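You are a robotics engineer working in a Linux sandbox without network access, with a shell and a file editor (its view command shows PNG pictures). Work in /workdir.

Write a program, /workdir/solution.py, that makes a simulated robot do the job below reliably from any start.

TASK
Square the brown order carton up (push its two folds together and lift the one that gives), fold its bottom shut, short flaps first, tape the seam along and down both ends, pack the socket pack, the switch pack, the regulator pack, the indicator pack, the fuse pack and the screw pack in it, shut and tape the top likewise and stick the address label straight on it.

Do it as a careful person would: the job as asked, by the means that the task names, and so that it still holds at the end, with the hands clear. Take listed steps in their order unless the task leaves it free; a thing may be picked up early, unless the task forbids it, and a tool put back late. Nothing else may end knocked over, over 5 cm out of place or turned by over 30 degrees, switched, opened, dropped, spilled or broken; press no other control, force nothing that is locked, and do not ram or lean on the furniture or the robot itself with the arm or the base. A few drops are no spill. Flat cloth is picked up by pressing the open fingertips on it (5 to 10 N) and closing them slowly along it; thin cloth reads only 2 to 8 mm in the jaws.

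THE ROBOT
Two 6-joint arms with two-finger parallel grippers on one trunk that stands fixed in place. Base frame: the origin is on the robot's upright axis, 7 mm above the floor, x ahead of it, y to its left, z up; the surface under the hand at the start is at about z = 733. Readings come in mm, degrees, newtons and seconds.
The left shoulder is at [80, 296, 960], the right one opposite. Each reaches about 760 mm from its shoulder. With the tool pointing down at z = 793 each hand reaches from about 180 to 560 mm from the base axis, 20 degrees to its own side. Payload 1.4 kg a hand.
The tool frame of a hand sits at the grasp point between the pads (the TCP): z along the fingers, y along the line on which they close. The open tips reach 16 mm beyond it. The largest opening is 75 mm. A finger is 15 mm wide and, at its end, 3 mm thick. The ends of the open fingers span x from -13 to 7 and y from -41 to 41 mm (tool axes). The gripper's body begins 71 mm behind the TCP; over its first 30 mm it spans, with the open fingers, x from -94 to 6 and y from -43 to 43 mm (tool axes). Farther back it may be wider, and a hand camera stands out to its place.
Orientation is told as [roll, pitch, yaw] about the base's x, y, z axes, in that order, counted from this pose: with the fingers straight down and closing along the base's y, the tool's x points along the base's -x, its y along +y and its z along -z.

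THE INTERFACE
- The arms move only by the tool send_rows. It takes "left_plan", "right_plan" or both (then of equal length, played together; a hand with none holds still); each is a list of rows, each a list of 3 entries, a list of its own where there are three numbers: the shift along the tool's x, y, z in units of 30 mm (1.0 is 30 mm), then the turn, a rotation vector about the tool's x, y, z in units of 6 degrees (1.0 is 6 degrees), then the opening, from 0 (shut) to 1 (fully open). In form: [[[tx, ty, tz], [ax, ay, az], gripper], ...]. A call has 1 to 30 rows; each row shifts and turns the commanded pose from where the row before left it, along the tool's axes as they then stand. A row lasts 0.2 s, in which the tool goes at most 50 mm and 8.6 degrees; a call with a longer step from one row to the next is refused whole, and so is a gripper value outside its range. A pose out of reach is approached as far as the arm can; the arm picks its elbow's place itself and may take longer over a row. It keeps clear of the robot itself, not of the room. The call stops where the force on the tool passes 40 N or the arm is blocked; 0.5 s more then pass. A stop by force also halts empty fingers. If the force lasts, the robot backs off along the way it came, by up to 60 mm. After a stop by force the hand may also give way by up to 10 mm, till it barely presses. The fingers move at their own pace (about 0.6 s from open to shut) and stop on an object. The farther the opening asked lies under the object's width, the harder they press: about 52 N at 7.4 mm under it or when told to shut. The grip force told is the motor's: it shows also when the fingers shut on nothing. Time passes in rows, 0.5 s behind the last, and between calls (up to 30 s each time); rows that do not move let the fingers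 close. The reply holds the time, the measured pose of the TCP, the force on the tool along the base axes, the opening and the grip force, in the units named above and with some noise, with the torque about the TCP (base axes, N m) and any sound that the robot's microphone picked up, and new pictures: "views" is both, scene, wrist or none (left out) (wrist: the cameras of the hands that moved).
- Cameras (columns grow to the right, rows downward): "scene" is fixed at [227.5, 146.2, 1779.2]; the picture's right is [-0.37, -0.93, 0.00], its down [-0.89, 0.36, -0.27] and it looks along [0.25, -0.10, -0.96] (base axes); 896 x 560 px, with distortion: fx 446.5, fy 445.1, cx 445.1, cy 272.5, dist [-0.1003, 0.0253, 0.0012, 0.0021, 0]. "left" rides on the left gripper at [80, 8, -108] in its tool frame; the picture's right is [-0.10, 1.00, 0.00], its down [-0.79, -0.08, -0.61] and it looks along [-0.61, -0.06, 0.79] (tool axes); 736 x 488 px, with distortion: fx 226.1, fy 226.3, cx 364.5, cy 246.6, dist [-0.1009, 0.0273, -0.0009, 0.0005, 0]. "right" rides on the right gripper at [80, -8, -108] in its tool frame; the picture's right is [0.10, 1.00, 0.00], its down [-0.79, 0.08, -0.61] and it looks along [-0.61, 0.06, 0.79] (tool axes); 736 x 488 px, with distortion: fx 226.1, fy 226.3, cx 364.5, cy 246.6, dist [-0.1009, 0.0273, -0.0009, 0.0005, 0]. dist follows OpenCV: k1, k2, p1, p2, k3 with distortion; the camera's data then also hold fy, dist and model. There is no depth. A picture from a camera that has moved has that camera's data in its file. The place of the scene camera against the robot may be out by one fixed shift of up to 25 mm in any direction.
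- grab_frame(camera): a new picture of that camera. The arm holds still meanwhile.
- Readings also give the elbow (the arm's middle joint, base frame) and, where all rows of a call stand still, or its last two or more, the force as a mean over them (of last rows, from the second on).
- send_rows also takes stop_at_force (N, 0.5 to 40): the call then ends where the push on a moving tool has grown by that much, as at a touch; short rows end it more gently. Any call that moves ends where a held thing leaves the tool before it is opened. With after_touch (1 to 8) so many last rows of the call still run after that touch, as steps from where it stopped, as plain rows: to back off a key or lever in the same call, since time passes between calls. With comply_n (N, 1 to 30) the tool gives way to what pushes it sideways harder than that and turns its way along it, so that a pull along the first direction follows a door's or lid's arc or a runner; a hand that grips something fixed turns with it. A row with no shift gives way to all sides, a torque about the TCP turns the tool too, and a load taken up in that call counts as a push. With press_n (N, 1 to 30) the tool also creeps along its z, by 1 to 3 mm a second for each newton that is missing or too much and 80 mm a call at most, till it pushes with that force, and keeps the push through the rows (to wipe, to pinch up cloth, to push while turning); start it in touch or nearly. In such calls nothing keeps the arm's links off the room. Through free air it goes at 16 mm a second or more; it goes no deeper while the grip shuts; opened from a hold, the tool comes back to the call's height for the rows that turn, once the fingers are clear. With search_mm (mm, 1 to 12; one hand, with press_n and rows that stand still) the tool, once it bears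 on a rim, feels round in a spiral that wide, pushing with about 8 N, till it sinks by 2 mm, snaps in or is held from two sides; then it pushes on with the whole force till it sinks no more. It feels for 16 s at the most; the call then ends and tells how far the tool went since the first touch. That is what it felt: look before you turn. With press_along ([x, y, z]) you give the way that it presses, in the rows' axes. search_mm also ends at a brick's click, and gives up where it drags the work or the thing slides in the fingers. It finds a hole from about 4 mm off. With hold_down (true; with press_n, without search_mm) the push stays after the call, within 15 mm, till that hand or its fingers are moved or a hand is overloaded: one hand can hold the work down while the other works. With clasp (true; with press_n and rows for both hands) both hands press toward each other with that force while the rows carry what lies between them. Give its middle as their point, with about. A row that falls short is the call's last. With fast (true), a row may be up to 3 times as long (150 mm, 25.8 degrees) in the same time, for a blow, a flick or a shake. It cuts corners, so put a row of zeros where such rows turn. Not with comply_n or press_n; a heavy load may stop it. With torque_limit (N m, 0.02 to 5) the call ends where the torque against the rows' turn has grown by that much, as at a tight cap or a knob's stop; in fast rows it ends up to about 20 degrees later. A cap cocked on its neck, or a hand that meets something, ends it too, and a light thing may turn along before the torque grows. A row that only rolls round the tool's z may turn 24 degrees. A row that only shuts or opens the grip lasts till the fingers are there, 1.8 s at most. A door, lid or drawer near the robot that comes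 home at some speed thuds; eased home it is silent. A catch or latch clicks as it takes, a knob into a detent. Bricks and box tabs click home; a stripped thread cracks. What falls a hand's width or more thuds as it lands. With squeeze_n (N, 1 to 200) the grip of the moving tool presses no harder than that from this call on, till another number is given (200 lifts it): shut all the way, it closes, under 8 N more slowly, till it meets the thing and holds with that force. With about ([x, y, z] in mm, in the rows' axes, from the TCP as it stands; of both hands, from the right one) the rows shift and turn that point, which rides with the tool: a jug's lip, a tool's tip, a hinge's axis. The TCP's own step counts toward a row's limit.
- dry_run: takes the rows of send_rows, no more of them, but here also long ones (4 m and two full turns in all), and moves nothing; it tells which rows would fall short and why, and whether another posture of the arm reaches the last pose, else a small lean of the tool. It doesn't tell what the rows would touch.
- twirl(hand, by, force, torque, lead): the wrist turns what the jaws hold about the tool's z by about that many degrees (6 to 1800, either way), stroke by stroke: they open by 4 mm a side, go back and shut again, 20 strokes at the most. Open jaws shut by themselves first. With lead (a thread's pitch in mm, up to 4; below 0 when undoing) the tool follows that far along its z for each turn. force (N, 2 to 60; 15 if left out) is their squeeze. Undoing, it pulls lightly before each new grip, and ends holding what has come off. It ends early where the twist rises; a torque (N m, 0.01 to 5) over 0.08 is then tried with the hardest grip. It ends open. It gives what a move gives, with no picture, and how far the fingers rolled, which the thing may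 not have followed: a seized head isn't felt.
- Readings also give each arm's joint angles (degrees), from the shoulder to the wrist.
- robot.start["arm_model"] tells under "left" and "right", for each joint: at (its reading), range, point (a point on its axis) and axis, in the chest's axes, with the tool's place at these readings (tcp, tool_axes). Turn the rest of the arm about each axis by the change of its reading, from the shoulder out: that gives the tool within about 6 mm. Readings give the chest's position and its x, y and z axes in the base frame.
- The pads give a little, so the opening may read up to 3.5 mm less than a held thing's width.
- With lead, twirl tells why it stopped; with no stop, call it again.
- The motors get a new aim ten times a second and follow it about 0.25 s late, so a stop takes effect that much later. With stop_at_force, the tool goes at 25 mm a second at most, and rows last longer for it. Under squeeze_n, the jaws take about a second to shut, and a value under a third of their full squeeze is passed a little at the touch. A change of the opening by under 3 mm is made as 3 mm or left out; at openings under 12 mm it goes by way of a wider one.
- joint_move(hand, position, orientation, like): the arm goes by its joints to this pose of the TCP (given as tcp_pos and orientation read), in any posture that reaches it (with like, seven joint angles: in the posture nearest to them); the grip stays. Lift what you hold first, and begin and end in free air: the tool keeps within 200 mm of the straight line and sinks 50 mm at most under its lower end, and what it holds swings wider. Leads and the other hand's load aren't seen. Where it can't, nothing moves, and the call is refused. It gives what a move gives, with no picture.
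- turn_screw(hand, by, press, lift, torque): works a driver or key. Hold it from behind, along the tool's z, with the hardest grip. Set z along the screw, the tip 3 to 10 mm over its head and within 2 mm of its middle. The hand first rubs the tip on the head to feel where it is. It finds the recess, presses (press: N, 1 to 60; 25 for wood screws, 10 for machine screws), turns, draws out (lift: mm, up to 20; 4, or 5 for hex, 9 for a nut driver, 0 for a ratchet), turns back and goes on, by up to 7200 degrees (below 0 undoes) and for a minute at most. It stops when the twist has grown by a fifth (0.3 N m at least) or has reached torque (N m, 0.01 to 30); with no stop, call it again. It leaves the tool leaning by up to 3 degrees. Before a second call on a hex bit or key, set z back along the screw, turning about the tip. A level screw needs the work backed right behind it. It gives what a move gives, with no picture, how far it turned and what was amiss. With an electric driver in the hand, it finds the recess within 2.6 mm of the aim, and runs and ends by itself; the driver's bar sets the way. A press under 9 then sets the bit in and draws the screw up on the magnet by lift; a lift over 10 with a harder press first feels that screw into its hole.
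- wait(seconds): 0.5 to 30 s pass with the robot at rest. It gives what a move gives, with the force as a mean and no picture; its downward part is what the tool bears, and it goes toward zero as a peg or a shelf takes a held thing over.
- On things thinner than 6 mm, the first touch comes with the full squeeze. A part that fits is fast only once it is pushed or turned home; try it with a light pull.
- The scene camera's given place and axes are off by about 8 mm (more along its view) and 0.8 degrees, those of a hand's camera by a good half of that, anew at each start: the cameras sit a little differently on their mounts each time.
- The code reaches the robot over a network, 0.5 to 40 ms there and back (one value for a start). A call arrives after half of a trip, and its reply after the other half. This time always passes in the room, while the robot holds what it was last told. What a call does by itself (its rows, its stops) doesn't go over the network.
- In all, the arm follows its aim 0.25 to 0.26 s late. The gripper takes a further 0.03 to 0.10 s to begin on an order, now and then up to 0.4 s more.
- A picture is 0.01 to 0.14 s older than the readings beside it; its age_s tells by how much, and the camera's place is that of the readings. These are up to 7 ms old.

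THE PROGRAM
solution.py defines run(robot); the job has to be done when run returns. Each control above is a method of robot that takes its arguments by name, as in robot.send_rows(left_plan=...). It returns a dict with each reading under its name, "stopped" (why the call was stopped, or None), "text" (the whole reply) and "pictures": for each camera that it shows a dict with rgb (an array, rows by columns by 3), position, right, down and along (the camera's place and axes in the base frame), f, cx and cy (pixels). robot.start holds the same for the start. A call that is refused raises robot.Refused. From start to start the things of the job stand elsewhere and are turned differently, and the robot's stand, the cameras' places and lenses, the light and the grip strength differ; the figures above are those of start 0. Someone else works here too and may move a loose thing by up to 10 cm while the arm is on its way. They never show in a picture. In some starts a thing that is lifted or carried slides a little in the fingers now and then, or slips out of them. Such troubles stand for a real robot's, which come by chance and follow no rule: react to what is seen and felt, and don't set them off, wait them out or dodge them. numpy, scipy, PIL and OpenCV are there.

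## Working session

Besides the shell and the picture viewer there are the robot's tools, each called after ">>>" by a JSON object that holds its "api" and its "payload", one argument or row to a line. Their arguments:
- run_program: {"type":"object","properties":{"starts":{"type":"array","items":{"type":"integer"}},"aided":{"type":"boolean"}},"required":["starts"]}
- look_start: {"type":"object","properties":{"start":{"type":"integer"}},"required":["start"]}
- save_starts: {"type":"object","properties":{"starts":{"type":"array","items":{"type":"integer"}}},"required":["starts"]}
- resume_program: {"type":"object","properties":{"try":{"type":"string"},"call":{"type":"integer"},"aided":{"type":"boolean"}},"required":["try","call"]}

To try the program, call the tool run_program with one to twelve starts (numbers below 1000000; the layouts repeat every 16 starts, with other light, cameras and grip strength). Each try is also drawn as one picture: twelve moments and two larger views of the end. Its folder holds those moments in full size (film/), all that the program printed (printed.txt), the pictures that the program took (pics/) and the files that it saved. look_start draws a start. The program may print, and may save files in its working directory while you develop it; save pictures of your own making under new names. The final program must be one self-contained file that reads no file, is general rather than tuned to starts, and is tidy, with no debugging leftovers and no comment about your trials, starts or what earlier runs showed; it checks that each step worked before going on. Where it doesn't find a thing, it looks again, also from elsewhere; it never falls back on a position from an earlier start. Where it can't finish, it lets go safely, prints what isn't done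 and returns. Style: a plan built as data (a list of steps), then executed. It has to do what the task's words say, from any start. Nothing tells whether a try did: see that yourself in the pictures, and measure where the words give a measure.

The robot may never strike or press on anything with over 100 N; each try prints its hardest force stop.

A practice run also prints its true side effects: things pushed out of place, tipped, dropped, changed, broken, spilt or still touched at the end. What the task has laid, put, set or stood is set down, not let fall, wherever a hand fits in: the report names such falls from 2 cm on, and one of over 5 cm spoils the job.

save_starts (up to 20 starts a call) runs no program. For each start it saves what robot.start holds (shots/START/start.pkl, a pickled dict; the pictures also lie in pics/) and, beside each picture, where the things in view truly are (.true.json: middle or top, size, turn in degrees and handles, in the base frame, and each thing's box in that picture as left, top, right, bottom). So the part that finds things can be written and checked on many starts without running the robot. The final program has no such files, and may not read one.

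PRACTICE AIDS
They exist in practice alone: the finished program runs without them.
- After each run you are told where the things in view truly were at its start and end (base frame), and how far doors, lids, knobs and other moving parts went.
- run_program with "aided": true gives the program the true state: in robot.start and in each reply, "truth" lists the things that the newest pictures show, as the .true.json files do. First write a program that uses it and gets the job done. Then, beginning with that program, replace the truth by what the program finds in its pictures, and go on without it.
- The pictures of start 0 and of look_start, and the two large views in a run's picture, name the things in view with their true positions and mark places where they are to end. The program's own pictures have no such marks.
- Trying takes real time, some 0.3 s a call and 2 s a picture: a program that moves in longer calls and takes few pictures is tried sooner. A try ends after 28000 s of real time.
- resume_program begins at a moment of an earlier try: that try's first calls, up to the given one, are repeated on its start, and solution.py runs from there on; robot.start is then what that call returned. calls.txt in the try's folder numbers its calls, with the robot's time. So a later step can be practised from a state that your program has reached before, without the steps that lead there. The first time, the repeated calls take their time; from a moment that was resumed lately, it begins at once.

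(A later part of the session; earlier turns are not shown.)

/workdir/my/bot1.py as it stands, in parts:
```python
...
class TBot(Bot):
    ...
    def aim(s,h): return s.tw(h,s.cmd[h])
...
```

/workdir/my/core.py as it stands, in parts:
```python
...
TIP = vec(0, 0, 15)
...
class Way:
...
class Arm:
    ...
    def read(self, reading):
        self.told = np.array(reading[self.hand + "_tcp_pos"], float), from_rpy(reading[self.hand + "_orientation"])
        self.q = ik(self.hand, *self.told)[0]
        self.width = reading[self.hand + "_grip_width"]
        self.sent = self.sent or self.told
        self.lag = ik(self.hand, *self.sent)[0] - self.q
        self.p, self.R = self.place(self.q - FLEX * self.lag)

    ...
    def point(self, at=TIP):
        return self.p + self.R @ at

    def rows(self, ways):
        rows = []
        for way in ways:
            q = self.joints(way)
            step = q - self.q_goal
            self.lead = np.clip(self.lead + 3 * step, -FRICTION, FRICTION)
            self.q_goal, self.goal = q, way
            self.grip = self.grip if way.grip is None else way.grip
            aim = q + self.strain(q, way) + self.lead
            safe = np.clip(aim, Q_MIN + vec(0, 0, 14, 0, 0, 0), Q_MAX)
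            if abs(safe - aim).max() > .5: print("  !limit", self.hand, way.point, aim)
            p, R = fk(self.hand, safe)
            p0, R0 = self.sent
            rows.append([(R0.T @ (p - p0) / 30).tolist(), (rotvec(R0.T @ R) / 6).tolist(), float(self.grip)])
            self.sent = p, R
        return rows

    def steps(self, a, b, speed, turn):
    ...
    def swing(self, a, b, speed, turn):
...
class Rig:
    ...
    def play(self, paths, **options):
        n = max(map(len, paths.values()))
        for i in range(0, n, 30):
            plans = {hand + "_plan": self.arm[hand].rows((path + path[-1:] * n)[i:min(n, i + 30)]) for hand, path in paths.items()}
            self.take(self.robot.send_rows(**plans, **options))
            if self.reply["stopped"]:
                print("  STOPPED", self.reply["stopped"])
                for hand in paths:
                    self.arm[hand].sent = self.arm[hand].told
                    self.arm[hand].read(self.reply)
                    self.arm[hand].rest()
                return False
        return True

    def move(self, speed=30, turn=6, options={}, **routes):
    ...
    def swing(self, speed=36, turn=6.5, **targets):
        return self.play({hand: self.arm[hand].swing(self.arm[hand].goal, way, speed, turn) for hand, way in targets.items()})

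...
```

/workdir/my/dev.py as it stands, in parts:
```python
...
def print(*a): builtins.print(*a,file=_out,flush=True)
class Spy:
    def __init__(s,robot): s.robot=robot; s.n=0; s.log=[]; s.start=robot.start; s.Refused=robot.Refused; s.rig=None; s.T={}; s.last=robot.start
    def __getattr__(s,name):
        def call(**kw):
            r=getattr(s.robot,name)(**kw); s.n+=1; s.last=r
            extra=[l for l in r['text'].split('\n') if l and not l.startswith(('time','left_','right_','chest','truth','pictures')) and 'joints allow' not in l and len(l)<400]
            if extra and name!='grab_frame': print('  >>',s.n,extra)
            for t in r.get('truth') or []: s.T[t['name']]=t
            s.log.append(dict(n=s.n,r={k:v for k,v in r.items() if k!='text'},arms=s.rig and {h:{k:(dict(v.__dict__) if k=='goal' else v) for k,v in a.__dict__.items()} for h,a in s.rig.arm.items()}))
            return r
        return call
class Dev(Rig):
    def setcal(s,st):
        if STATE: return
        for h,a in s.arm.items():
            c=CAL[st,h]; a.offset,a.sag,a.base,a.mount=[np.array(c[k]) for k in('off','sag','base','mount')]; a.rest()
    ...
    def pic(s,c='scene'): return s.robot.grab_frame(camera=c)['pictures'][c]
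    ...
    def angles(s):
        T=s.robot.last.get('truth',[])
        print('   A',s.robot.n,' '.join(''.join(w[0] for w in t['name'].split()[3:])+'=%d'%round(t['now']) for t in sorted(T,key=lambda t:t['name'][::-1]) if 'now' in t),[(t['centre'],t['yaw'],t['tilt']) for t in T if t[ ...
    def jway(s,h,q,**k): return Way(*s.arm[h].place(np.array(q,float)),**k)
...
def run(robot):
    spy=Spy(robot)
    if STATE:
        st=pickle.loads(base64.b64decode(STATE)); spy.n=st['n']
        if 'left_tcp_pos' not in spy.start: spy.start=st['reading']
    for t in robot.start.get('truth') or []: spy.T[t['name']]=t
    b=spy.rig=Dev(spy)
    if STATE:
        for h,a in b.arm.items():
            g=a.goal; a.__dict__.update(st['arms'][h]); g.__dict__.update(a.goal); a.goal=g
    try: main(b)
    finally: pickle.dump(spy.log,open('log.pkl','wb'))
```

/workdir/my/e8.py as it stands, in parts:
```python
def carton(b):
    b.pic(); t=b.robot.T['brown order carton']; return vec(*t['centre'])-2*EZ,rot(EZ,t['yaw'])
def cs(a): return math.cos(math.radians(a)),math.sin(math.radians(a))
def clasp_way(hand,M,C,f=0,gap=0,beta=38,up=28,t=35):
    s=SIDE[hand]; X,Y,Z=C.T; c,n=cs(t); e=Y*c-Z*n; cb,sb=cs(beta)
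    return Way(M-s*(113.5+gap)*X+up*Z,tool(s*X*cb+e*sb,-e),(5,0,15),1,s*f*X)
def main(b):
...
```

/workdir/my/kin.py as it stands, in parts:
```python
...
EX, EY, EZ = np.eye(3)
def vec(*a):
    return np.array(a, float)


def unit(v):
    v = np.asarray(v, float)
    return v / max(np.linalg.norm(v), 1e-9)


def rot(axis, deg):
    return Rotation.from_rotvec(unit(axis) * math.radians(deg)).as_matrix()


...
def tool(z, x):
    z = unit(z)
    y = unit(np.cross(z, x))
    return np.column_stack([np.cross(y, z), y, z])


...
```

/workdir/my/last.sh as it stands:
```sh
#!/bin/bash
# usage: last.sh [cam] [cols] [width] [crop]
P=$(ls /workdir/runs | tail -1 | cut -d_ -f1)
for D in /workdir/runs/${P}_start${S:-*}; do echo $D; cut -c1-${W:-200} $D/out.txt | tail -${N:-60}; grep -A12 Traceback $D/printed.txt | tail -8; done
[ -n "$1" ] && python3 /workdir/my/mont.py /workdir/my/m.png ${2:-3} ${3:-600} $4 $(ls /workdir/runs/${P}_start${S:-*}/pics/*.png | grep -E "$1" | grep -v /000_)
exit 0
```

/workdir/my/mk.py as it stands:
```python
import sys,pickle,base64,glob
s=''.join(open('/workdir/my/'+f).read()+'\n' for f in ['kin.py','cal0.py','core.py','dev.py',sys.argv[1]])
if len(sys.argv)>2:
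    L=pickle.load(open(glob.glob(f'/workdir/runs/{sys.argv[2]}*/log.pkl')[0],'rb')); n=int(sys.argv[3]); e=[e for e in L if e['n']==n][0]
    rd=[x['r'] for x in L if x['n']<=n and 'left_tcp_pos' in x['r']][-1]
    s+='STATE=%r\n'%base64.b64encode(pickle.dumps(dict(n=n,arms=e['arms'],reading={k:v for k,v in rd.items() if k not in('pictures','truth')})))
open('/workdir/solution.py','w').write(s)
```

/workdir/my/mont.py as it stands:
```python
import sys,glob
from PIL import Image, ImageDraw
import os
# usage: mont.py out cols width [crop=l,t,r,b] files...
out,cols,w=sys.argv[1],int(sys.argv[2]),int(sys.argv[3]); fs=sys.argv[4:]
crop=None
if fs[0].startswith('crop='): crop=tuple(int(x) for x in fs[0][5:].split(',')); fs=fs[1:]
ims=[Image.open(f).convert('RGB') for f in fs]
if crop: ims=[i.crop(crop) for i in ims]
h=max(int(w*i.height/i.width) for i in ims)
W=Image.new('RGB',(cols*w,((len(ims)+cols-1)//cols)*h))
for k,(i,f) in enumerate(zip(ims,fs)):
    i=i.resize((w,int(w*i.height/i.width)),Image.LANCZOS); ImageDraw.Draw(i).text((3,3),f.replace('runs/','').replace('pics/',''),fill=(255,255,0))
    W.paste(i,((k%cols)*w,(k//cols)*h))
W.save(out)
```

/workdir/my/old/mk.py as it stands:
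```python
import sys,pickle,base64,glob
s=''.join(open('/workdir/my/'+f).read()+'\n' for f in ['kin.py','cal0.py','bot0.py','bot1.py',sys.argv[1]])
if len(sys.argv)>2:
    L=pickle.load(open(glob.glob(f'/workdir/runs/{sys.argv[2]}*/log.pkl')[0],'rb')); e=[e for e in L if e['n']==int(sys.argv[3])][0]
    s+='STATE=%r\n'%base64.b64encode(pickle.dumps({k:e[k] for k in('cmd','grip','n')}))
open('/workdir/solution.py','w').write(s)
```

>>> {"api": "run_program", "payload": {
  "starts": [10,2,5],
  "aided": true
}}

```text
start 10: the program ran to its end; ended at 67 s after 44 calls; force stops 0; side effects: do gun is still touched; picture: runs/013_start10/film.png
truly, at the start (base frame, mm): brown order carton middle [489.0, 69.0, 736.0], turned -88.0 degrees; socket pack middle [602.0, 272.0, 756.0], turned 158.0 degrees; brown order carton inside top [442.0, 67.0, 813.0], turned -88.0 degrees; switch pack middle [410.0, 289.0, 756.0], turned -162.0 degrees; regulator pack middle [705.0, 265.0, 755.0], turned -99.0 degrees; indicator pack middle [496.0, 355.0, 748.0], turned 168.0 degrees; fuse pack middle [696.0, 123.0, 750.0], turned -18.0 degrees; screw pack middle [704.0, 338.0, 749.0], turned 59.0 degrees; address label middle [525.0, -463.0, 810.0], turned -125.0 degrees; brown order carton back bottom flap middle [404.0, -84.0, 745.0], turned to 0.0 degrees (shut 90.0, open 0.0); brown order carton front bottom flap middle [397.0, 65.0, 736.0], turned to 0.0 degrees (shut 90.0, open 0.0); brown order carton right bottom flap middle [409.0, -119.0, 739.0], turned to -0.0 degrees (shut 90.0, open 0.0); brown order carton left bottom flap middle [400.0, 101.0, 743.0], turned to 0.0 degrees (shut 90.0, open 0.0); brown order carton back wall middle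 [495.0, -81.0, 745.0], turned to 178.0 degrees (shut 90.0, open 0.0); brown order carton left wall middle [487.0, 104.0, 743.0], turned to 2.0 degrees (shut 90.0, open 0.0); brown order carton back top flap middle [586.0, -77.0, 745.0], turned to 0.0 degrees (shut 90.0, open 0.0)
truly, at the end (base frame, mm): brown order carton middle [481.0, 18.0, 736.0], turned -82.0 degrees; socket pack middle [602.0, 272.0, 756.0], turned 158.0 degrees; brown order carton inside top [434.0, 11.0, 813.0], turned -82.0 degrees; switch pack middle [410.0, 289.0, 756.0], turned -162.0 degrees; regulator pack middle [705.0, 265.0, 755.0], turned -99.0 degrees; indicator pack middle [496.0, 355.0, 748.0], turned 168.0 degrees; fuse pack middle [696.0, 123.0, 750.0], turned -18.0 degrees; screw pack middle [704.0, 338.0, 749.0], turned 59.0 degrees; address label middle [525.0, -463.0, 810.0], turned -125.0 degrees; brown order carton back top flap middle [591.0, -119.0, 745.0], turned to 0.2 degrees (shut 90.0, open 0.0); brown order carton back wall middle [501.0, -131.0, 745.0], turned to 178.0 degrees (shut 90.0, open 0.0); brown order carton left top flap middle [563.0, 64.0, 743.0], turned to 0.1 degrees (shut 90.0, open 0.0); brown order carton front top flap middle [571.0, 30.0, 736.0], turned to 0.2 degrees (shut 90.0, open 0.0); brown order carton back bottom flap middle [410.0, -143.0, 745.0], turned to 0.3 degrees (shut 90.0, open 0.0); brown order carton left wall middle [476.0, 52.0, 743.0], turned to 2.0 degrees (shut 90.0, open 0.0); red tape gun middle [590.0, -292.0, 763.0], turned 0.0 degrees
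truly, parts that move: brown order carton back bottom flap turns from 90 (shut) to 0 (open) degrees: 0 at the start, 0 to 0.3 on the way, 0.3 at the end; brown order carton front bottom flap turns from 90 (shut) to 0 (open) degrees: 0 at the start, 0 to 0 on the way, 0 at the end; brown order carton right bottom flap turns from 90 (shut) to 0 (open) degrees: -0 at the start, -0 to 0.1 on the way, 0.1 at the end; brown order carton left bottom flap turns from 90 (shut) to 0 (open) degrees: 0 at the start, 0 to 0.1 on the way, 0.1 at the end; brown order carton back wall turns from 90 (shut) to 0 (open) degrees: 178 at the start, 178 to 178 on the way, 178 at the end; brown order carton left wall turns from 90 (shut) to 0 (open) degrees: 2 at the start, 2 to 2 on the way, 2 at the end; brown order carton back top flap turns from 90 (shut) to 0 (open) degrees: 0 at the start, 0 to 0.2 on the way, 0.2 at the end; brown order carton left top flap turns from 90 (shut) to 0 (open) degrees: 0 at the start, 0 to 0.1 on the way, 0.1 at the end

start 2: the program ran to its end; ended at 60 s after 44 calls; force stops 0; side effects: none; picture: runs/013_start2/film.png
truly, at the start (base frame, mm): brown order carton middle [424.0, 123.0, 752.0], turned -97.0 degrees; socket pack middle [487.0, 476.0, 772.0], turned 13.0 degrees; brown order carton inside top [378.0, 129.0, 828.0], turned -97.0 degrees; switch pack middle [324.0, 330.0, 772.0], turned -52.0 degrees; regulator pack middle [586.0, 477.0, 771.0], turned 158.0 degrees; indicator pack middle [660.0, 334.0, 764.0], turned 102.0 degrees; fuse pack middle [452.0, 341.0, 766.0], turned -84.0 degrees; screw pack middle [613.0, 162.0, 765.0], turned -1.0 degrees; address label middle [439.0, -387.0, 825.0],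 turned -97.0 degrees; brown order carton back bottom flap middle [316.0, -15.0, 761.0], turned to 0.0 degrees (shut 90.0, open 0.0); brown order carton back wall middle [407.0, -26.0, 761.0], turned to 178.0 degrees (shut 90.0, open 0.0); brown order carton front bottom flap middle [334.0, 134.0, 752.0], turned to 0.0 degrees (shut 90.0, open 0.0); brown order carton left bottom flap middle [342.0, 168.0, 758.0], turned to 0.0 degrees (shut 90.0, open 0.0); brown order carton back top flap middle [497.0, -37.0, 761.0], turned to 0.0 degrees (shut 90.0, open 0.0); brown order carton left wall middle [429.0, 158.0, 758.0], turned to 2.0 degrees (shut 90.0, open 0.0); red tape gun middle [386.0, -230.0, 779.0], turned -7.0 degrees
truly, at the end (base frame, mm): brown order carton middle [396.0, 47.0, 752.0], turned -98.0 degrees; socket pack middle [487.0, 476.0, 772.0], turned 13.0 degrees; brown order carton inside top [349.0, 53.0, 828.0], turned -98.0 degrees; switch pack middle [324.0, 330.0, 772.0], turned -52.0 degrees; regulator pack middle [586.0, 477.0, 771.0], turned 158.0 degrees; indicator pack middle [660.0, 334.0, 764.0], turned 102.0 degrees; fuse pack middle [452.0, 341.0, 766.0], turned -84.0 degrees; screw pack middle [613.0, 162.0, 765.0], turned -1.0 degrees; address label middle [439.0, -387.0, 825.0], turned -97.0 degrees; brown order carton left top flap middle [488.0, 70.0, 758.0], turned to 0.1 degrees (shut 90.0, open 0.0); brown order carton left wall middle [401.0, 82.0, 758.0], turned to 2.0 degrees (shut 90.0, open 0.0); brown order carton back top flap middle [466.0, -114.0, 761.0], turned to 0.3 degrees (shut 90.0, open 0.0); brown order carton front top flap middle [487.0, 34.0, 752.0], turned to -0.0 degrees (shut 90.0, open 0.0); brown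 order carton left bottom flap middle [314.0, 93.0, 758.0], turned to 0.1 degrees (shut 90.0, open 0.0); brown order carton back wall middle [376.0, -102.0, 761.0], turned to 178.0 degrees (shut 90.0, open 0.0); brown order carton front bottom flap middle [306.0, 59.0, 752.0], turned to 0.0 degrees (shut 90.0, open 0.0)
truly, parts that move: brown order carton back bottom flap turns from 90 (shut) to 0 (open) degrees: 0 at the start, 0 to 0.2 on the way, 0.2 at the end; brown order carton back wall turns from 90 (shut) to 0 (open) degrees: 178 at the start, 178 to 178 on the way, 178 at the end; brown order carton front bottom flap turns from 90 (shut) to 0 (open) degrees: 0 at the start, 0 to 0 on the way, 0 at the end; brown order carton left bottom flap turns from 90 (shut) to 0 (open) degrees: 0 at the start, 0 to 0.1 on the way, 0.1 at the end; brown order carton back top flap turns from 90 (shut) to 0 (open) degrees: 0 at the start, 0 to 0.3 on the way, 0.3 at the end; brown order carton left wall turns from 90 (shut) to 0 (open) degrees: 2 at the start, 2 to 2 on the way, 2 at the end; brown order carton left top flap turns from 90 (shut) to 0 (open) degrees: 0 at the start, 0 to 0.1 on the way, 0.1 at the end; brown order carton front top flap turns from 90 (shut) to 0 (open) degrees: 0 at the start, 0 to 0 on the way, -0 at the end

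start 5: the program ran to its end; ended at 67 s after 44 calls; force stops 0; side effects: none; picture: runs/013_start5/film.png
truly, at the start (base frame, mm): brown order carton middle [426.0, 162.0, 750.0], turned -88.0 degrees; socket pack middle [473.0, 557.0, 770.0], turned 34.0 degrees; brown order carton inside top [379.0, 161.0, 826.0], turned -88.0 degrees; switch pack middle [337.0, 404.0, 770.0], turned -160.0 degrees; regulator pack middle [625.0, 460.0, 769.0], turned 81.0 degrees; indicator pack middle [448.0, 366.0, 762.0], turned -151.0 degrees; fuse pack middle [607.0, 355.0, 764.0], turned 84.0 degrees; screw pack middle [641.0, 280.0, 763.0], turned 57.0 degrees; address label middle [515.0, -336.0, 823.0], turned -105.0 degrees; brown order carton back bottom flap middle [339.0, 10.0, 759.0], turned to 0.0 degrees (shut 90.0, open 0.0); brown order carton right bottom flap middle [344.0, -25.0, 752.0], turned to -0.0 degrees (shut 90.0, open 0.0); brown order carton left bottom flap middle [338.0, 195.0, 756.0], turned to 0.0 degrees (shut 90.0, open 0.0); brown order carton left wall middle [425.0, 198.0, 756.0], turned to 2.0 degrees (shut 90.0, open 0.0); brown order carton front bottom flap middle [335.0, 160.0, 750.0], turned to 0.0 degrees (shut 90.0, open 0.0); brown order carton back wall middle [430.0, 13.0, 759.0], turned to 178.0 degrees (shut 90.0, open 0.0); brown order carton right wall middle [431.0, -23.0, 752.0], turned to 2.0 degrees (shut 90.0, open 0.0)
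truly, at the end (base frame, mm): brown order carton middle [415.0, 86.0, 750.0], turned -88.0 degrees; socket pack middle [473.0, 557.0, 770.0], turned 34.0 degrees; brown order carton inside top [368.0, 83.0, 827.0], turned -88.0 degrees; switch pack middle [337.0, 404.0, 770.0], turned -160.0 degrees; regulator pack middle [625.0, 460.0, 769.0], turned 81.0 degrees; indicator pack middle [448.0, 366.0, 762.0], turned -151.0 degrees; fuse pack middle [607.0, 355.0, 764.0], turned 84.0 degrees; screw pack middle [641.0, 280.0, 763.0], turned 57.0 degrees; address label middle [515.0, -336.0, 823.0], turned -105.0 degrees; brown order carton back top flap middle [512.0, -61.0, 758.0], turned to 0.5 degrees (shut 90.0, open 0.0); brown order carton back wall middle [421.0, -64.0, 759.0], turned to 178.0 degrees (shut 90.0, open 0.0); red tape gun middle [591.0, -130.0, 777.0], turned 15.0 degrees; brown order carton front top flap middle [506.0, 89.0, 750.0], turned to 0.0 degrees (shut 90.0, open 0.0); brown order carton left wall middle [413.0, 121.0, 757.0], turned to 2.0 degrees (shut 90.0, open 0.0); brown order carton left top flap middle [501.0, 124.0, 757.0], turned to 0.1 degrees (shut 90.0, open 0.0); brown order carton back bottom flap middle [329.0, -68.0, 758.0], turned to 0.2 degrees (shut 90.0, open 0.0)
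truly, parts that move: brown order carton back bottom flap turns from 90 (shut) to 0 (open) degrees: 0 at the start, 0 to 0.2 on the way, 0.2 at the end; brown order carton right bottom flap turns from 90 (shut) to 0 (open) degrees: -0 at the start, -0 to 0.1 on the way, 0.1 at the end; brown order carton left bottom flap turns from 90 (shut) to 0 (open) degrees: 0 at the start, 0 to 0.1 on the way, 0.1 at the end; brown order carton left wall turns from 90 (shut) to 0 (open) degrees: 2 at the start, 2 to 2 on the way, 2 at the end; brown order carton front bottom flap turns from 90 (shut) to 0 (open) degrees: 0 at the start, 0 to 0 on the way, 0 at the end; brown order carton back wall turns from 90 (shut) to 0 (open) degrees: 178 at the start, 178 to 178 on the way, 178 at the end; brown order carton right wall turns from 90 (shut) to 0 (open) degrees: 2 at the start, 2 to 2 on the way, 2 at the end; brown order carton left top flap turns from 90 (shut) to 0 (open) degrees: 0 at the start, 0 to 0.1 on the way, 0.1 at the end
```

```bash
/workdir/my/last.sh | sed -E 's/ [a-z]{2}f=0//g'
```

```text
/workdir/runs/013_start10
  >> 34 ['stops so far: 1']
   A 34 bw=178 lw=2 [([481.0, 18.0, 736.0], -82.0, 0)]
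34 clasp l [478.2 108.8 850.5] err [ -8.8 -19.9  10. ] [-6.2  0.  -2.3] F [-0.6  0.2  0.8] q [  3  46 129 -59  37 101] g 74.6
34 clasp r [486.5 -76.4 860.6] err [-8.4 21.8 20.1] [ 5.9 -1.   3.5] F [-0.4  0.2 -0.6] q [  6  49 117 -46  35  96] g 75.0
  >> 35 ['stops so far: 1']
   A 35 bw=178 lw=2 [([481.0, 18.0, 736.0], -82.0, 0)]
  >> 37 ['stops so far: 1']
   A 37 bw=178 lw=2 [([481.0, 18.0, 736.0], -82.0, 0)]
  >> 38 ['stops so far: 1']
   A 38 bw=178 lw=2 [([481.0, 18.0, 736.0], -82.0, 0)]
  !limit left [514.  129.6 906. ] [ 1.5 65.9 45.6 94.2 34.5 92.6]
  !limit left [514.5 129.6 904.2] [  1.5  70.2  38.7 100.8  34.4  92.5]
  !limit left [515.  129.6 902.5] [  1.5  75.6  29.5 108.5  34.4  92.4]
  !limit right [520.5 -97.3 911.2] [ 5.4 71.6 31.  96.  33.3 89.4]
  !limit right [521.  -97.3 909.5] [  5.3  81.2  12.7 108.6  33.2  89.3]
  !limit right [521.5 -97.3 907.8] [  5.3  82.   12.6 111.8  33.1  89.2]
  !limit right [522.  -97.3 906. ] [  5.2  82.7  12.6 115.   33.   89.1]
  !limit right [522.4 -97.2 904.2] [  5.2  83.5  12.6 118.1  32.9  89. ]
  !limit right [522.9 -97.2 902.5] [  5.1  84.4  12.6 121.1  32.9  88.8]
  >> 39 ['stops so far: 1']
   A 39 bw=178 lw=2 [([481.0, 18.0, 736.0], -82.0, 0)]
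39 turned l [560.9 113.1 898.5] err [ 45.9 -16.6  -4. ] [ -7.1 -21.2   0.9] F [-5.7 -1.6  0.1] q [ 1 75 31 87 31 91] g 74.6
39 turned r [554.7 -73.1 889.1] err [ 31.8  24.1 -13.4] [  8.7 -30.4  -0.1] F [-1.6 -0.6  0.7] q [ 5 83 16 88 30 89] g 75.0
  !limit left [515.  129.6 897.2] [  1.5  75.7  31.5 106.4  34.4  92.4]
  !limit left [515.  129.6 892. ] [  1.5  75.9  32.3 105.4  34.4  92.4]
  !limit left [515.  129.6 886.8] [  1.5  76.2  32.9 104.5  34.4  92.4]
  !limit left [515.  129.6 881.5] [  1.5  76.5  33.5 103.6  34.4  92.4]
  !limit left [515.  129.6 876.2] [  1.5  76.8  34.  102.8  34.4  92.4]
  !limit left [515.  129.6 871. ] [  1.5  77.2  34.4 102.   34.4  92.4]
  !limit left [515.  129.6 865.8] [  1.5  77.7  34.8 101.2  34.4  92.4]
  !limit left [515.  129.6 860.5] [  1.5  78.1  35.  100.5  34.4  92.4]
  !limit right [522.9 -97.2 897.2] [  5.1  84.9  12.6 119.6  32.9  88.8]
  !limit right [522.9 -97.2 892. ] [  5.2  85.4  12.6 119.1  32.9  88.8]
  !limit right [522.9 -97.2 886.8] [  5.2  86.   12.6 118.5  32.9  88.8]
  !limit right [522.9 -97.2 881.5] [  5.2  86.5  12.6 118.   32.9  88.9]
  !limit right [522.9 -97.2 876.2] [  5.2  87.1  12.6 117.4  32.9  88.9]
  !limit right [522.9 -97.2 871. ] [  5.2  87.6  12.6 116.9  32.8  88.9]
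  !limit right [522.9 -97.2 865.8] [  5.2  88.2  12.6 116.3  32.8  88.9]
  !limit right [522.9 -97.2 860.5] [  5.2  88.7  12.6 115.8  32.8  88.9]
  >> 41 ['stops so far: 1']
   A 41 bw=178 lw=2 [([481.0, 18.0, 736.0], -82.0, 0)]
  !limit left [515.  129.6 860.5] [  0.5  78.1  35.  100.6  35.8  92.4]
  !limit left [515.  129.6 860.5] [ -0.5  78.1  35.1 100.6  37.2  92.4]
  !limit right [522.9 -97.2 860.5] [  4.2  88.7  12.6 115.8  34.2  88.9]
  !limit right [522.9 -97.2 860.5] [  3.2  88.7  12.6 115.9  35.5  88.8]
  >> 42 ['stops so far: 1']
  !limit left [514.8 134.6 860.5] [ -1.1  78.5  33.2 102.6  38.4  91.6]
  !limit left [514.6 139.6 860.5] [ -1.7  78.9  32.5 103.5  38.8  90.8]
  !limit left [514.4 144.6 860.5] [ -2.2  79.4  31.7 104.5  39.1  90. ]
  !limit left [514.3 149.6 860.5] [ -2.8  79.9  30.8 105.6  39.5  89.3]
  !limit left [514.1 154.6 860.5] [ -3.4  80.4  29.7 106.6  39.8  88.5]
  !limit left [513.9 159.6 860.5] [ -4.   81.   28.6 107.7  40.2  87.8]
  !limit right [ 523.1 -102.2  860.5] [  2.6  88.8  12.6 117.4  36.7  88. ]
  !limit right [ 523.2 -107.2  860.5] [  2.1  88.8  12.6 118.   37.   87.3]
  !limit right [ 523.4 -112.2  860.5] [  1.5  88.9  12.6 118.5  37.3  86.6]
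  !limit right [ 523.6 -117.2  860.5] [  1.   88.9  12.6 119.   37.7  85.9]
  !limit right [ 523.8 -122.2  860.5] [  0.5  89.   12.6 119.6  38.   85.2]
  !limit right [ 523.9 -127.2  860.5] [ -0.1  89.   12.6 120.1  38.3  84.5]
  >> 43 ['stops so far: 1']
   A 44 bw=178 lw=2 [([481.0, 18.0, 736.0], -82.0, 0)]
/workdir/runs/013_start2
  >> 37 ['right hand out of reach, approached as far as the arm can: row 2 (row 2: joint 6 at its end (1 is at the shoulder); short by 1.0 mm and 3.0 degrees)', 'stops so far: 1']
   A 37 bw=178 lw=2 [([396.0, 47.0, 752.0], -98.0, 0)]
  !limit right [424.8 -43.1 940.2] [ 15.9  16.7 122.    3.6  44.4 119.2]
  !limit right [426.  -43.2 938.9] [ 15.5  18.  119.6   7.8  43.2 119.8]
  !limit right [427.3 -43.4 937.6] [ 15.2  19.4 117.   12.   41.9 120.4]
  !limit right [428.6 -43.5 936.3] [ 14.9  21.  114.5  16.3  40.6 120.9]
  !limit right [429.9 -43.6 935.1] [ 14.6  22.6 111.8  20.6  39.3 121.3]
  !limit right [431.1 -43.8 933.8] [ 14.3  24.4 109.1  24.9  38.1 121.6]
  !limit right [432.4 -43.9 932.5] [ 14.   26.2 106.3  29.3  36.8 121.8]
  >> 38 ['stops so far: 1']
   A 38 bw=178 lw=2 [([396.0, 47.0, 752.0], -98.0, 0)]
  !limit left [457.5 181.7 927.2] [-5.  51.9 67.6 91.4 40.6 73.4]
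  !limit left [458.  181.7 925.5] [-4.8 54.5 64.1 95.4 41.2 74.2]
  !limit left [458.5 181.6 923.8] [-4.7 57.1 60.4 99.5 41.8 75.1]
  !limit left [458.9 181.6 922. ] [ -4.6  59.9  56.5 103.6  42.4  75.9]
  !limit left [459.4 181.5 920.2] [ -4.4  62.8  52.5 107.8  42.9  76.8]
  !limit left [459.9 181.5 918.5] [ -4.3  65.8  48.2 112.1  43.4  77.7]
  !limit right [432.9 -44.  930.8] [ 13.7  28.1 103.7  33.5  35.6 121.9]
  !limit right [433.4 -44.  929. ] [ 13.5  30.  101.1  37.8  34.4 122. ]
  !limit right [433.8 -44.1 927.2] [ 13.2  32.1  98.4  42.1  33.2 121.7]
  !limit right [434.3 -44.1 925.5] [ 13.   34.2  95.6  46.6  32.  120.9]
  !limit right [434.8 -44.2 923.8] [ 12.8  36.4  92.8  51.1  30.8 120.6]
  !limit right [435.2 -44.2 922. ] [ 12.6  38.7  89.9  55.8  29.7 120.2]
  !limit right [435.7 -44.3 920.2] [ 12.4  41.1  86.9  60.5  28.6 119.6]
  !limit right [436.1 -44.3 918.5] [ 12.2  43.5  83.8  65.4  27.5 118.8]
  >> 39 ['right hand out of reach, approached as far as the arm can: row 3 (row 3: joint 6 at its end (1 is at the shoulder); short by 1.0 mm and 3.0 degrees)', 'stops so far: 1']
   A 39 bw=178 lw=2 [([396.0, 47.0, 752.0], -98.0, 0)]
39 turned l [448.9 158.8 969. ] err [-11.  -22.7  50.5] [-17.7 -46.7   1.5] F [-3.1 -2.   0.9] q [-6 39 87 68 27 62] g 74.9
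39 turned r [484.6   6.6 981.8] err [48.4 50.8 63.3] [-31.6 -50.3   9.2] F [-1.6 -1.8 -0.8] q [ 25  28  78  51  71 118] g 74.9
  !limit left [459.9 181.5 913.2] [ -4.3  66.2  49.8 110.3  43.4  77.7]
  !limit left [459.9 181.5 908. ] [ -4.3  66.6  50.2 109.5  43.4  77.7]
  !limit left [459.9 181.5 902.8] [ -4.3  67.   50.6 108.6  43.4  77.7]
  !limit left [459.9 181.5 897.5] [ -4.3  67.5  51.  107.9  43.4  77.7]
  !limit left [459.9 181.5 892.2] [ -4.3  67.9  51.3 107.1  43.4  77.7]
  !limit left [459.9 181.5 887. ] [ -4.3  68.4  51.6 106.3  43.4  77.7]
  !limit left [459.9 181.5 881.8] [ -4.3  68.9  51.8 105.6  43.4  77.7]
  !limit left [459.9 181.5 876.5] [ -4.3  69.4  52.  104.9  43.4  77.7]
  !limit right [436.1 -44.3 913.2] [ 12.2  44.   85.4  63.5  27.5 118.9]
  !limit right [436.1 -44.3 908. ] [ 12.3  44.6  85.7  62.6  27.5 118.9]
  !limit right [436.1 -44.3 902.8] [ 12.3  45.1  86.1  61.7  27.5 118.9]
  !limit right [436.1 -44.3 897.5] [ 12.3  45.6  86.4  60.8  27.5 118.9]
  !limit right [436.1 -44.3 892.2] [ 12.3  46.2  86.7  59.9  27.5 118.9]
  !limit right [436.1 -44.3 887. ] [ 12.3  46.8  87.   59.1  27.5 118.9]
  !limit right [436.1 -44.3 881.8] [ 12.3  47.4  87.3  58.2  27.5 119. ]
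  !limit right [436.1 -44.3 876.5] [ 12.3  48.   87.5  57.4  27.5 119. ]
  >> 41 ['stops so far: 1']
   A 41 bw=178 lw=2 [([396.0, 47.0, 752.0], -98.0, 0)]
  !limit left [459.9 181.5 876.5] [ -5.2  69.4  51.9 104.4  44.7  77.7]
  !limit left [459.9 181.5 876.5] [ -6.1  69.4  51.8 104.   46.1  77.7]
  !limit right [436.1 -44.3 876.5] [ 11.5  48.   87.7  58.1  28.7 119. ]
  !limit right [436.1 -44.3 876.5] [ 10.7  48.1  87.8  58.8  30.  119. ]
  >> 42 ['stops so far: 1']
  !limit left [460.4 186.4 876.5] [ -7.3  69.9  49.7 105.9  46.5  76.3]
  !limit left [460.9 191.4 876.5] [ -7.9  70.5  48.6 106.8  47.   75.8]
  !limit left [461.4 196.4 876.5] [ -8.5  71.1  47.5 107.7  47.4  75.2]
  !limit left [462.  201.3 876.5] [ -9.1  71.7  46.3 108.6  47.9  74.7]
  !limit left [462.5 206.3 876.5] [ -9.7  72.4  45.  109.6  48.3  74.1]
  !limit left [463.  211.3 876.5] [-10.3  73.1  43.7 110.6  48.8  73.6]
  >> 43 ['stops so far: 1']
   A 44 bw=178 lw=2 [([396.0, 47.0, 752.0], -98.0, 0)]
/workdir/runs/013_start5
  >> 30 ['stops so far: 1']
   A 30 bw=178 lw=2 [([415.0, 86.0, 750.0], -88.0, 0)]
30 r l [419.7 202.8 754.3] err [ -5.3 -17.4   4.3] [-6.4  1.3  1.3] F [-1.9 -0.1  1.4] q [ -7  40 117   9  44   8] g 0.0
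30 r r [440.8   1.8 870.3] err [ 7.9  8.  15.8] [ 5.8  0.1 -1. ] F [-1.7 -0.3  2.3] q [ 21  47 124 -55  53 109] g 74.9
  >> 31 ['stops so far: 1']
   A 31 bw=178 lw=2 [([415.0, 86.0, 750.0], -88.0, 0)]
  >> 32 ['stops so far: 1']
   A 32 bw=178 lw=2 [([415.0, 86.0, 750.0], -88.0, 0)]
  >> 34 ['stops so far: 1']
   A 34 bw=178 lw=2 [([415.0, 86.0, 750.0], -88.0, 0)]
34 clasp l [420.8 204.1 869. ] err [ -4.2 -16.6  14.5] [-7.5 -0.4 -1. ] F [-0.5  2.   0. ] q [-17  34 142 -45  20  83] g 74.4
34 clasp r [429.8  15.6 880.9] err [-3.1 21.8 26.4] [ 7.8 -1.7  3.1] F [-0.6 -0.9 -0.2] q [ 22  47 123 -58  51 109] g 74.9
  >> 35 ['stops so far: 1']
   A 35 bw=178 lw=2 [([415.0, 86.0, 750.0], -88.0, 0)]
  >> 37 ['stops so far: 1']
   A 37 bw=178 lw=2 [([415.0, 86.0, 750.0], -88.0, 0)]
  >> 38 ['stops so far: 1']
   A 38 bw=178 lw=2 [([415.0, 86.0, 750.0], -88.0, 0)]
  !limit left [451.1 221.6 923.5] [-12.3  48.   75.6  88.5  38.9  75.8]
  !limit left [451.6 221.6 921.8] [-12.2  50.4  72.6  92.2  39.4  76.6]
  !limit left [452.  221.6 920. ] [-12.1  52.8  69.5  95.9  40.   77.4]
  !limit left [452.5 221.6 918.2] [-11.9  55.3  66.4  99.7  40.4  78.2]
  !limit left [453.  221.6 916.5] [-11.8  57.8  63.3 103.4  40.9  79.1]
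  !limit right [460.9  -5.2 916.5] [ 17.   66.7  42.6  94.3  28.5 109.2]
  >> 39 ['left hand out of reach, approached as far as the arm can: row 4 (row 4: joint 4 at its end (1 is at the shoulder); short by 4.0 mm and 4.0 degrees)', 'stops so far: 1']
   A 39 bw=178 lw=2 [([415.0, 86.0, 750.0], -88.0, 0)]
39 turned l [448.8 206.3 943.3] err [ -4.2 -15.3  26.8] [ -7.5 -18.9   1.6] F [-2.8 -0.6  1.4] q [-14  47  79  87  33  70] g 74.4
39 turned r [460.5  11.9 950.5] err [-0.4 17.1 34. ] [  8.9 -17.6   0.2] F [-4.4  0.1  0.1] q [ 17  53  64  68  28 111] g 74.9
  !limit left [453.  221.6 911.2] [-11.8  58.3  64.8 101.5  40.9  79. ]
  !limit left [453.  221.6 906. ] [-11.9  58.7  65.1 100.7  40.9  79. ]
  !limit left [453.  221.6 900.8] [-11.9  59.2  65.5  99.9  40.9  79. ]
  !limit left [453.  221.6 895.5] [-11.9  59.7  65.8  99.1  40.9  79. ]
  !limit left [453.  221.6 890.2] [-11.9  60.2  66.   98.3  40.9  79. ]
  !limit left [453.  221.6 885. ] [-11.9  60.8  66.3  97.6  40.9  78.9]
  !limit left [453.  221.6 879.8] [-11.9  61.3  66.5  96.8  40.9  78.9]
  !limit left [453.  221.6 874.5] [-12.   61.9  66.7  96.1  40.9  78.9]
  !limit right [460.9  -5.2 911.2] [ 17.   67.   44.3  92.4  28.5 109.2]
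  !limit right [460.9  -5.2 906. ] [ 17.1  67.3  44.8  91.5  28.5 109.3]
  !limit right [460.9  -5.2 900.8] [ 17.1  67.7  45.3  90.6  28.5 109.3]
  !limit right [460.9  -5.2 895.5] [ 17.1  68.   45.8  89.8  28.5 109.4]
  !limit right [460.9  -5.2 890.2] [ 17.1  68.5  46.2  89.   28.5 109.4]
  >> 41 ['stops so far: 1']
   A 41 bw=178 lw=2 [([415.0, 86.0, 750.0], -88.0, 0)]
  !limit left [453.  221.6 874.5] [-12.8  61.9  66.6  95.7  42.1  78.9]
  !limit left [453.  221.6 874.5] [-13.7  61.8  66.5  95.2  43.3  79. ]
  >> 42 ['stops so far: 1']
  !limit left [452.8 226.6 874.5] [-14.8  62.2  64.6  97.   43.8  77.6]
  !limit left [452.6 231.6 874.5] [-15.5  62.6  63.9  97.8  44.2  77. ]
  !limit left [452.4 236.6 874.5] [-16.1  63.1  63.1  98.5  44.7  76.4]
  !limit left [452.3 241.6 874.5] [-16.7  63.5  62.3  99.3  45.2  75.8]
  !limit left [452.1 246.6 874.5] [-17.4  64.   61.5 100.1  45.7  75.2]
  !limit left [451.9 251.6 874.5] [-18.   64.4  60.6 100.9  46.1  74.7]
  !limit right [461.1 -10.2 874.5] [ 14.6  69.9  47.4  89.6  32.  108.2]
  !limit right [461.2 -15.2 874.5] [ 14.   69.9  47.4  90.4  32.5 107.2]
  !limit right [461.4 -20.2 874.5] [ 13.5  70.   47.4  91.2  32.7 106.2]
  !limit right [461.6 -25.2 874.5] [ 12.9  70.1  47.2  92.   32.9 105.2]
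  !limit right [461.8 -30.2 874.5] [ 12.3  70.1  47.   92.9  33.2 104.2]
  !limit right [461.9 -35.2 874.5] [ 11.7  70.2  46.7  93.7  33.4 103.2]
  >> 43 ['stops so far: 1']
   A 44 bw=178 lw=2 [([415.0, 86.0, 750.0], -88.0, 0)]
```

```bash
cd /workdir/runs; for s in 10 2; do grep -v 'limit\|stops so far: 1.]' 013_start$s/out.txt | sed -E 's/ [a-z]{2}f=0//g' | head -22 | cut -c1-230; done; grep -m3 -n "stop" 013_start10/out.txt | cut -c1-500; python3 /workdir/my/mont.py /workdir/my/m.png 3 500 013_start10/film/0[3-5]*
```

```text
   A 2 lw=2 [([489.0, 69.0, 736.0], -88.0, 0)]
5 press l [486.2 139.5 748.2] err [-0.3  0.5  6.2] [0.3 0.  0. ] F [ 0.5 -0.1  9.1] q [19 47 89 28 91 22] g 30.1
5 press r [494.3 -80.1 751.9] err [0.1 0.8 5.9] [0.1 0.2 0.3] F [ 0.1 -0.7  9.9] q [24 58 68 43 89 20] g 30.4
   A 5 bw=178 lw=2 [([489.0, 69.0, 736.0], -88.0, 0)]
   A 9 bw=178 lw=2 [([489.0, 71.0, 736.0], -88.0, 0)]
want [489.  89. 734.]
11 down l [480.3 197.2 739. ] err [-4.3  1.2  3. ] [0.  0.1 0. ] F [-0.7  0.3  7.4] q [10 46 94 26 83 14] g 0.0
11 down r [ 498.8 -204.1  746.3] err [ 0.3 -3.3  4.3] [-0.4  0.1 -0.3] F [-1.7 -1.1  6.3] q [ 7 45 98 27 91 92] g 45.3
   A 13 bw=178 lw=2 [([489.0, 76.0, 753.0], -89.0, 9)]
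12 371.8 2.0
15 372.4 2.0
18 372.6 2.0
21 372.7 2.0
24 373.6 2.0
27 373.3 2.0
  >> 20 ['stops so far: 1', 'stopped in row 2 (left hand): the arm was blocked (hand on something outside); the commanded pose is now the measured one']
  STOPPED stopped in row 2 (left hand): the arm was blocked (hand on something outside); the commanded pose is now the measured one
30 368.3 2.0
33 65.2 2.0
36 62.8 2.0
   A 23 bw=178 lw=2 [([479.0, 23.0, 736.0], -82.0, 0)]
   A 24 bw=178 lw=2 [([480.0, 28.0, 736.0], -83.0, 0)]
   A 2 lw=2 [([424.0, 123.0, 752.0], -97.0, 0)]
5 press l [432.1 192.6 764.7] err [-0.4  0.1  6.7] [-0.1  0.1  0. ] F [-1.4 -0.2 12.6] q [ 13  33 110  19  86   9] g 30.0
5 press r [406.  -25.8 765.3] err [0.3 0.1 3.3] [-0.1 -0.6  0.1] F [-2.3 -1.7  9. ] q [36 43 92 32 95 45] g 30.0
   A 5 bw=178 lw=2 [([424.0, 123.0, 752.0], -97.0, 0)]
   A 9 bw=178 lw=2 [([426.0, 127.0, 752.0], -96.0, 0)]
want [424. 143. 750.]
11 down l [436.  252.2 755.8] err [-3.   0.9  3.8] [-0.2  0.7  0.1] F [-3.3  0.6  8.5] q [  2  37 108  23  79   0] g 0.0
11 down r [ 415.8 -136.1  773.7] err [18.3  7.5 15.7] [ 1.7 -4.   0.2] F [0.4 1.3 3.5] q [ 20  26 126  13  96 117] g 45.2
   A 13 bw=178 lw=2 [([431.0, 140.0, 769.0], -100.0, 9)]
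12 371.3 2.0
15 371.1 2.0
18 371.2 2.0
21 371.3 2.0
24 370.9 2.0
27 371.4 2.0
  >> 20 ['stops so far: 1', 'stopped in row 1 (left hand): the arm was blocked (hand on something outside); the commanded pose is now the measured one']
  STOPPED stopped in row 1 (left hand): the arm was blocked (hand on something outside); the commanded pose is now the measured one
30 376.9 2.0
33 220.4 2.0
36 213.0 2.0
   A 23 bw=178 lw=2 [([396.0, 47.0, 752.0], -98.0, 0)]
   A 24 bw=178 lw=2 [([396.0, 47.0, 752.0], -98.0, 0)]
16:  >> 20 ['stops so far: 1', 'stopped in row 2 (left hand): the arm was blocked (hand on something outside); the commanded pose is now the measured one']
17:  STOPPED stopped in row 2 (left hand): the arm was blocked (hand on something outside); the commanded pose is now the measured one
19:  >> 21 ['stops so far: 1']
```

View /workdir/my/m.png

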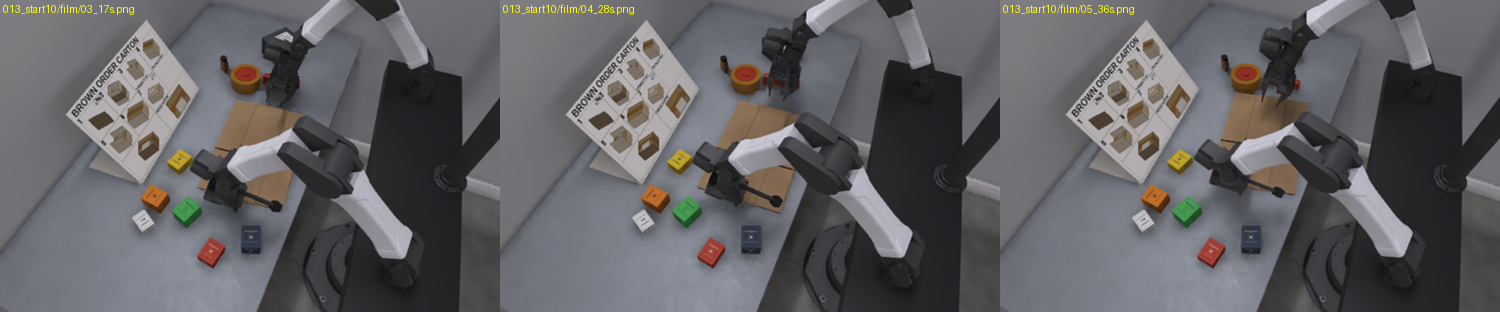

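```bash
cd /workdir/my; python3 - <<'E'
s=open('core.py').read()
s=s.replace('''            if abs(safe - aim).max() > .5: print("  !limit", self.hand, way.point, aim)\n''','''            worst = max(worst, (abs(safe - aim).max(), tuple(aim.round()), tuple(way.point.round())))\n''')
s=s.replace("        rows = []\n        for way in ways:","        rows, worst = [], (0,)\n        for way in ways:")
s=s.replace("            self.sent = p, R\n        return rows","            self.sent = p, R\n        if worst[0] > .5: print('  !limit', self.hand, *map(np.array, worst[1:]))\n        return rows")
s=s.replace('''                print("  STOPPED", self.reply["stopped"])\n''','')
open('core.py','w').write(s)
s=open('dev.py').read()
s=s.replace("'truth','pictures'))","'truth','pictures','stops so far'))")
s=s.replace("            return r\n","            if r['stopped'] and s.abort: raise Halt()\n            return r\n").replace("class Spy:\n","class Halt(Exception): pass\nclass Spy:\n    abort=True\n")
s=s.replace("    try: main(b)\n","    try: main(b)\n    except Halt: print('HALT')\n")
s=s.replace("if 'now' in t),[","if 'now' in t and abs(t['now'])>1.5 and 'back wall' not in t['name']),[")
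s+='''
def carton(b):
    b.pic(); t=b.robot.T['brown order carton']; return vec(*t['centre'])-2*EZ,rot(EZ,t['yaw'])
def cs(a): return math.cos(math.radians(a)),math.sin(math.radians(a))
def autocal(b): b.setcal({489:10}.get(int(b.robot.T['brown order carton']['centre'][0]),2 if b.robot.T['brown order carton']['yaw']<-92 else 5))
'''
open('dev.py','w').write(s)
E
cat > e9.py <<'E'
def main(b):
    autocal(b)
    b.swing(left=b.jway('left',[-10,0,90,60,90,0]),right=b.jway('right',[-10,0,90,60,90,0]))
    th=lambda:180-b.robot.T['brown order carton back wall']['now']
    for ll,rl in ((37,15),(25,15),(45,15),(37,5),(37,-15),(30,-30)):
        O,C=carton(b); W=lambda *a:O+C@vec(*a); X,Y,Z=C.T
        RR=rot(Y,-rl)@tool(C@vec(0,.0,-1),-X); E=(6,0,10)
        L=lambda x,z,f=0:Way(W(x,0,z),rot(Y,-ll)@tool(C@vec(0,.15,-1),-Y),TIP,0,f*X-EZ*(1+.1*f)*(z<3))
        Rr=lambda x,z,f=0,x0=-110:Way(W(x,0,z),RR,E,.6,-f*unit(W(x,0,z)-W(x0,0,0)))
        b.swing(left=L(-125,80),right=Rr(272,80))
        b.move(20,left=L(-125,2),right=Rr(272,8))
        b.move(5,left=L(-113,2,4),right=Rr(262,9,4)); b.pic()
        b.move(8,right=Rr(262,32,4)); out=[]
        for f in range(6,25,3):
            b.move(5,left=L(-113,2,f),right=Rr(262,32,f)); out.append((f,round(th(),1)))
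            if th()>4: break
        print(ll,rl,out); b.angles()
        b.move(5,left=L(-113,2,2),right=Rr(262,32,2)); b.move(5,left=L(-113,2,1),right=Rr(264,8,1)); b.move(left=[L(-120,2),L(-120,80)],right=[Rr(272,8),Rr(272,80)]); print('  back to',th())
        if th()>2.2: b.move(right=[Rr(180,60),Rr(180,8),Rr(180,80)]); print('  back to',th())
E
python3 mk.py e9.py
```

```text
(no output)
```

>>> {"api": "run_program", "payload": {
  "starts": [10],
  "aided": true
}}

```text
start 10: the program ran to its end; ended at 96 s after 89 calls; force stops 0; side effects: none; picture: runs/014_start10/film.png
truly, at the start (base frame, mm): brown order carton middle [489.0, 69.0, 736.0], turned -88.0 degrees; socket pack middle [602.0, 272.0, 756.0], turned 158.0 degrees; brown order carton inside top [442.0, 67.0, 813.0], turned -88.0 degrees; switch pack middle [410.0, 289.0, 756.0], turned -162.0 degrees; regulator pack middle [705.0, 265.0, 755.0], turned -99.0 degrees; indicator pack middle [496.0, 355.0, 748.0], turned 168.0 degrees; fuse pack middle [696.0, 123.0, 750.0], turned -18.0 degrees; screw pack middle [704.0, 338.0, 749.0], turned 59.0 degrees; address label middle [525.0, -463.0, 810.0], turned -125.0 degrees; brown order carton back bottom flap middle [404.0, -84.0, 745.0], turned to 0.0 degrees (shut 90.0, open 0.0); brown order carton front bottom flap middle [397.0, 65.0, 736.0], turned to 0.0 degrees (shut 90.0, open 0.0); brown order carton right bottom flap middle [409.0, -119.0, 739.0], turned to -0.0 degrees (shut 90.0, open 0.0); brown order carton left bottom flap middle [400.0, 101.0, 743.0], turned to 0.0 degrees (shut 90.0, open 0.0); brown order carton back wall middle [495.0, -81.0, 745.0], turned to 178.0 degrees (shut 90.0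, open 0.0); brown order carton left wall middle [487.0, 104.0, 743.0], turned to 2.0 degrees (shut 90.0, open 0.0); brown order carton back top flap middle [586.0, -77.0, 745.0], turned to 0.0 degrees (shut 90.0, open 0.0)
truly, at the end (base frame, mm): brown order carton middle [488.0, 72.0, 736.0], turned -87.0 degrees; socket pack middle [602.0, 272.0, 756.0], turned 158.0 degrees; brown order carton inside top [441.0, 69.0, 813.0], turned -87.0 degrees; switch pack middle [410.0, 289.0, 756.0], turned -162.0 degrees; regulator pack middle [705.0, 265.0, 755.0], turned -99.0 degrees; indicator pack middle [496.0, 355.0, 748.0], turned 168.0 degrees; fuse pack middle [696.0, 123.0, 750.0], turned -18.0 degrees; screw pack middle [704.0, 338.0, 749.0], turned 59.0 degrees; address label middle [525.0, -463.0, 810.0], turned -125.0 degrees; brown order carton left wall middle [486.0, 107.0, 743.0], turned to 2.0 degrees (shut 90.0, open 0.0); brown order carton left bottom flap middle [398.0, 102.0, 743.0], turned to 0.1 degrees (shut 90.0, open 0.0); brown order carton back wall middle [495.0, -78.0, 745.0], turned to 178.0 degrees (shut 90.0, open 0.0); brown order carton left top flap middle [573.0, 111.0, 743.0], turned to 0.1 degrees (shut 90.0, open 0.0); red tape gun middle [605.0, -290.0, 763.0], turned 19.0 degrees; brown order carton front bottom flap middle [396.0, 67.0, 736.0], turned to 0.1 degrees (shut 90.0, open 0.0); brown order carton back bottom flap middle [404.0, -83.0, 745.0], turned to 0.2 degrees (shut 90.0, open 0.0)
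truly, parts that move: brown order carton back bottom flap turns from 90 (shut) to 0 (open) degrees: 0 at the start, 0 to 0.2 on the way, 0.2 at the end; brown order carton front bottom flap turns from 90 (shut) to 0 (open) degrees: 0 at the start, 0 to 0.1 on the way, 0.1 at the end; brown order carton right bottom flap turns from 90 (shut) to 0 (open) degrees: -0 at the start, -0.1 to -0 on the way, 0 at the end; brown order carton left bottom flap turns from 90 (shut) to 0 (open) degrees: 0 at the start, 0 to 0.1 on the way, 0.1 at the end; brown order carton back wall turns from 90 (shut) to 0 (open) degrees: 178 at the start, 169.9 to 178 on the way, 178 at the end; brown order carton left wall turns from 90 (shut) to 0 (open) degrees: 2 at the start, 2 to 10.1 on the way, 2 at the end; brown order carton back top flap turns from 90 (shut) to 0 (open) degrees: 0 at the start, 0 to 0.2 on the way, 0.2 at the end; brown order carton left top flap turns from 90 (shut) to 0 (open) degrees: 0 at the start, 0 to 0.1 on the way, 0.1 at the end
```

```bash
/workdir/my/last.sh
```

```text
/workdir/runs/014_start10
37 15 [(6, 2.0), (9, 2.0), (12, 2.0), (15, 2.0), (18, 2.0), (21, 9.5)]
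   A 13 lw=10 [([490.0, 72.0, 736.0], -88.0, 0)]
  back to 2.0
25 15 [(6, 2.0), (9, 2.0), (12, 2.0), (15, 2.0), (18, 2.0), (21, 2.0), (24, 10.1)]
   A 29 lw=10 [([488.0, 72.0, 736.0], -88.0, 0)]
  back to 2.0
45 15 [(6, 2.0), (9, 2.0), (12, 2.0), (15, 2.0), (18, 9.5)]
   A 43 lw=10 [([485.0, 67.0, 736.0], -87.0, 0)]
  back to 2.0
37 5 [(6, 2.0), (9, 2.0), (12, 2.0), (15, 2.0), (18, 2.4), (21, 9.2)]
   A 58 lw=9 [([482.0, 71.0, 736.0], -87.0, 0)]
  back to 2.0
37 -15 [(6, 2.0), (9, 2.0), (12, 5.4)]
   A 70 lw=5 [([483.0, 71.0, 739.0], -87.0, 1)]
  back to 2.0
30 -30 [(6, 2.0), (9, 2.0), (12, 2.0), (15, 2.0), (18, 2.0), (21, 2.0), (24, 2.0)]
   A 86 lw=2 [([483.0, 37.0, 736.0], -85.0, 0)]
  back to 2.0
```

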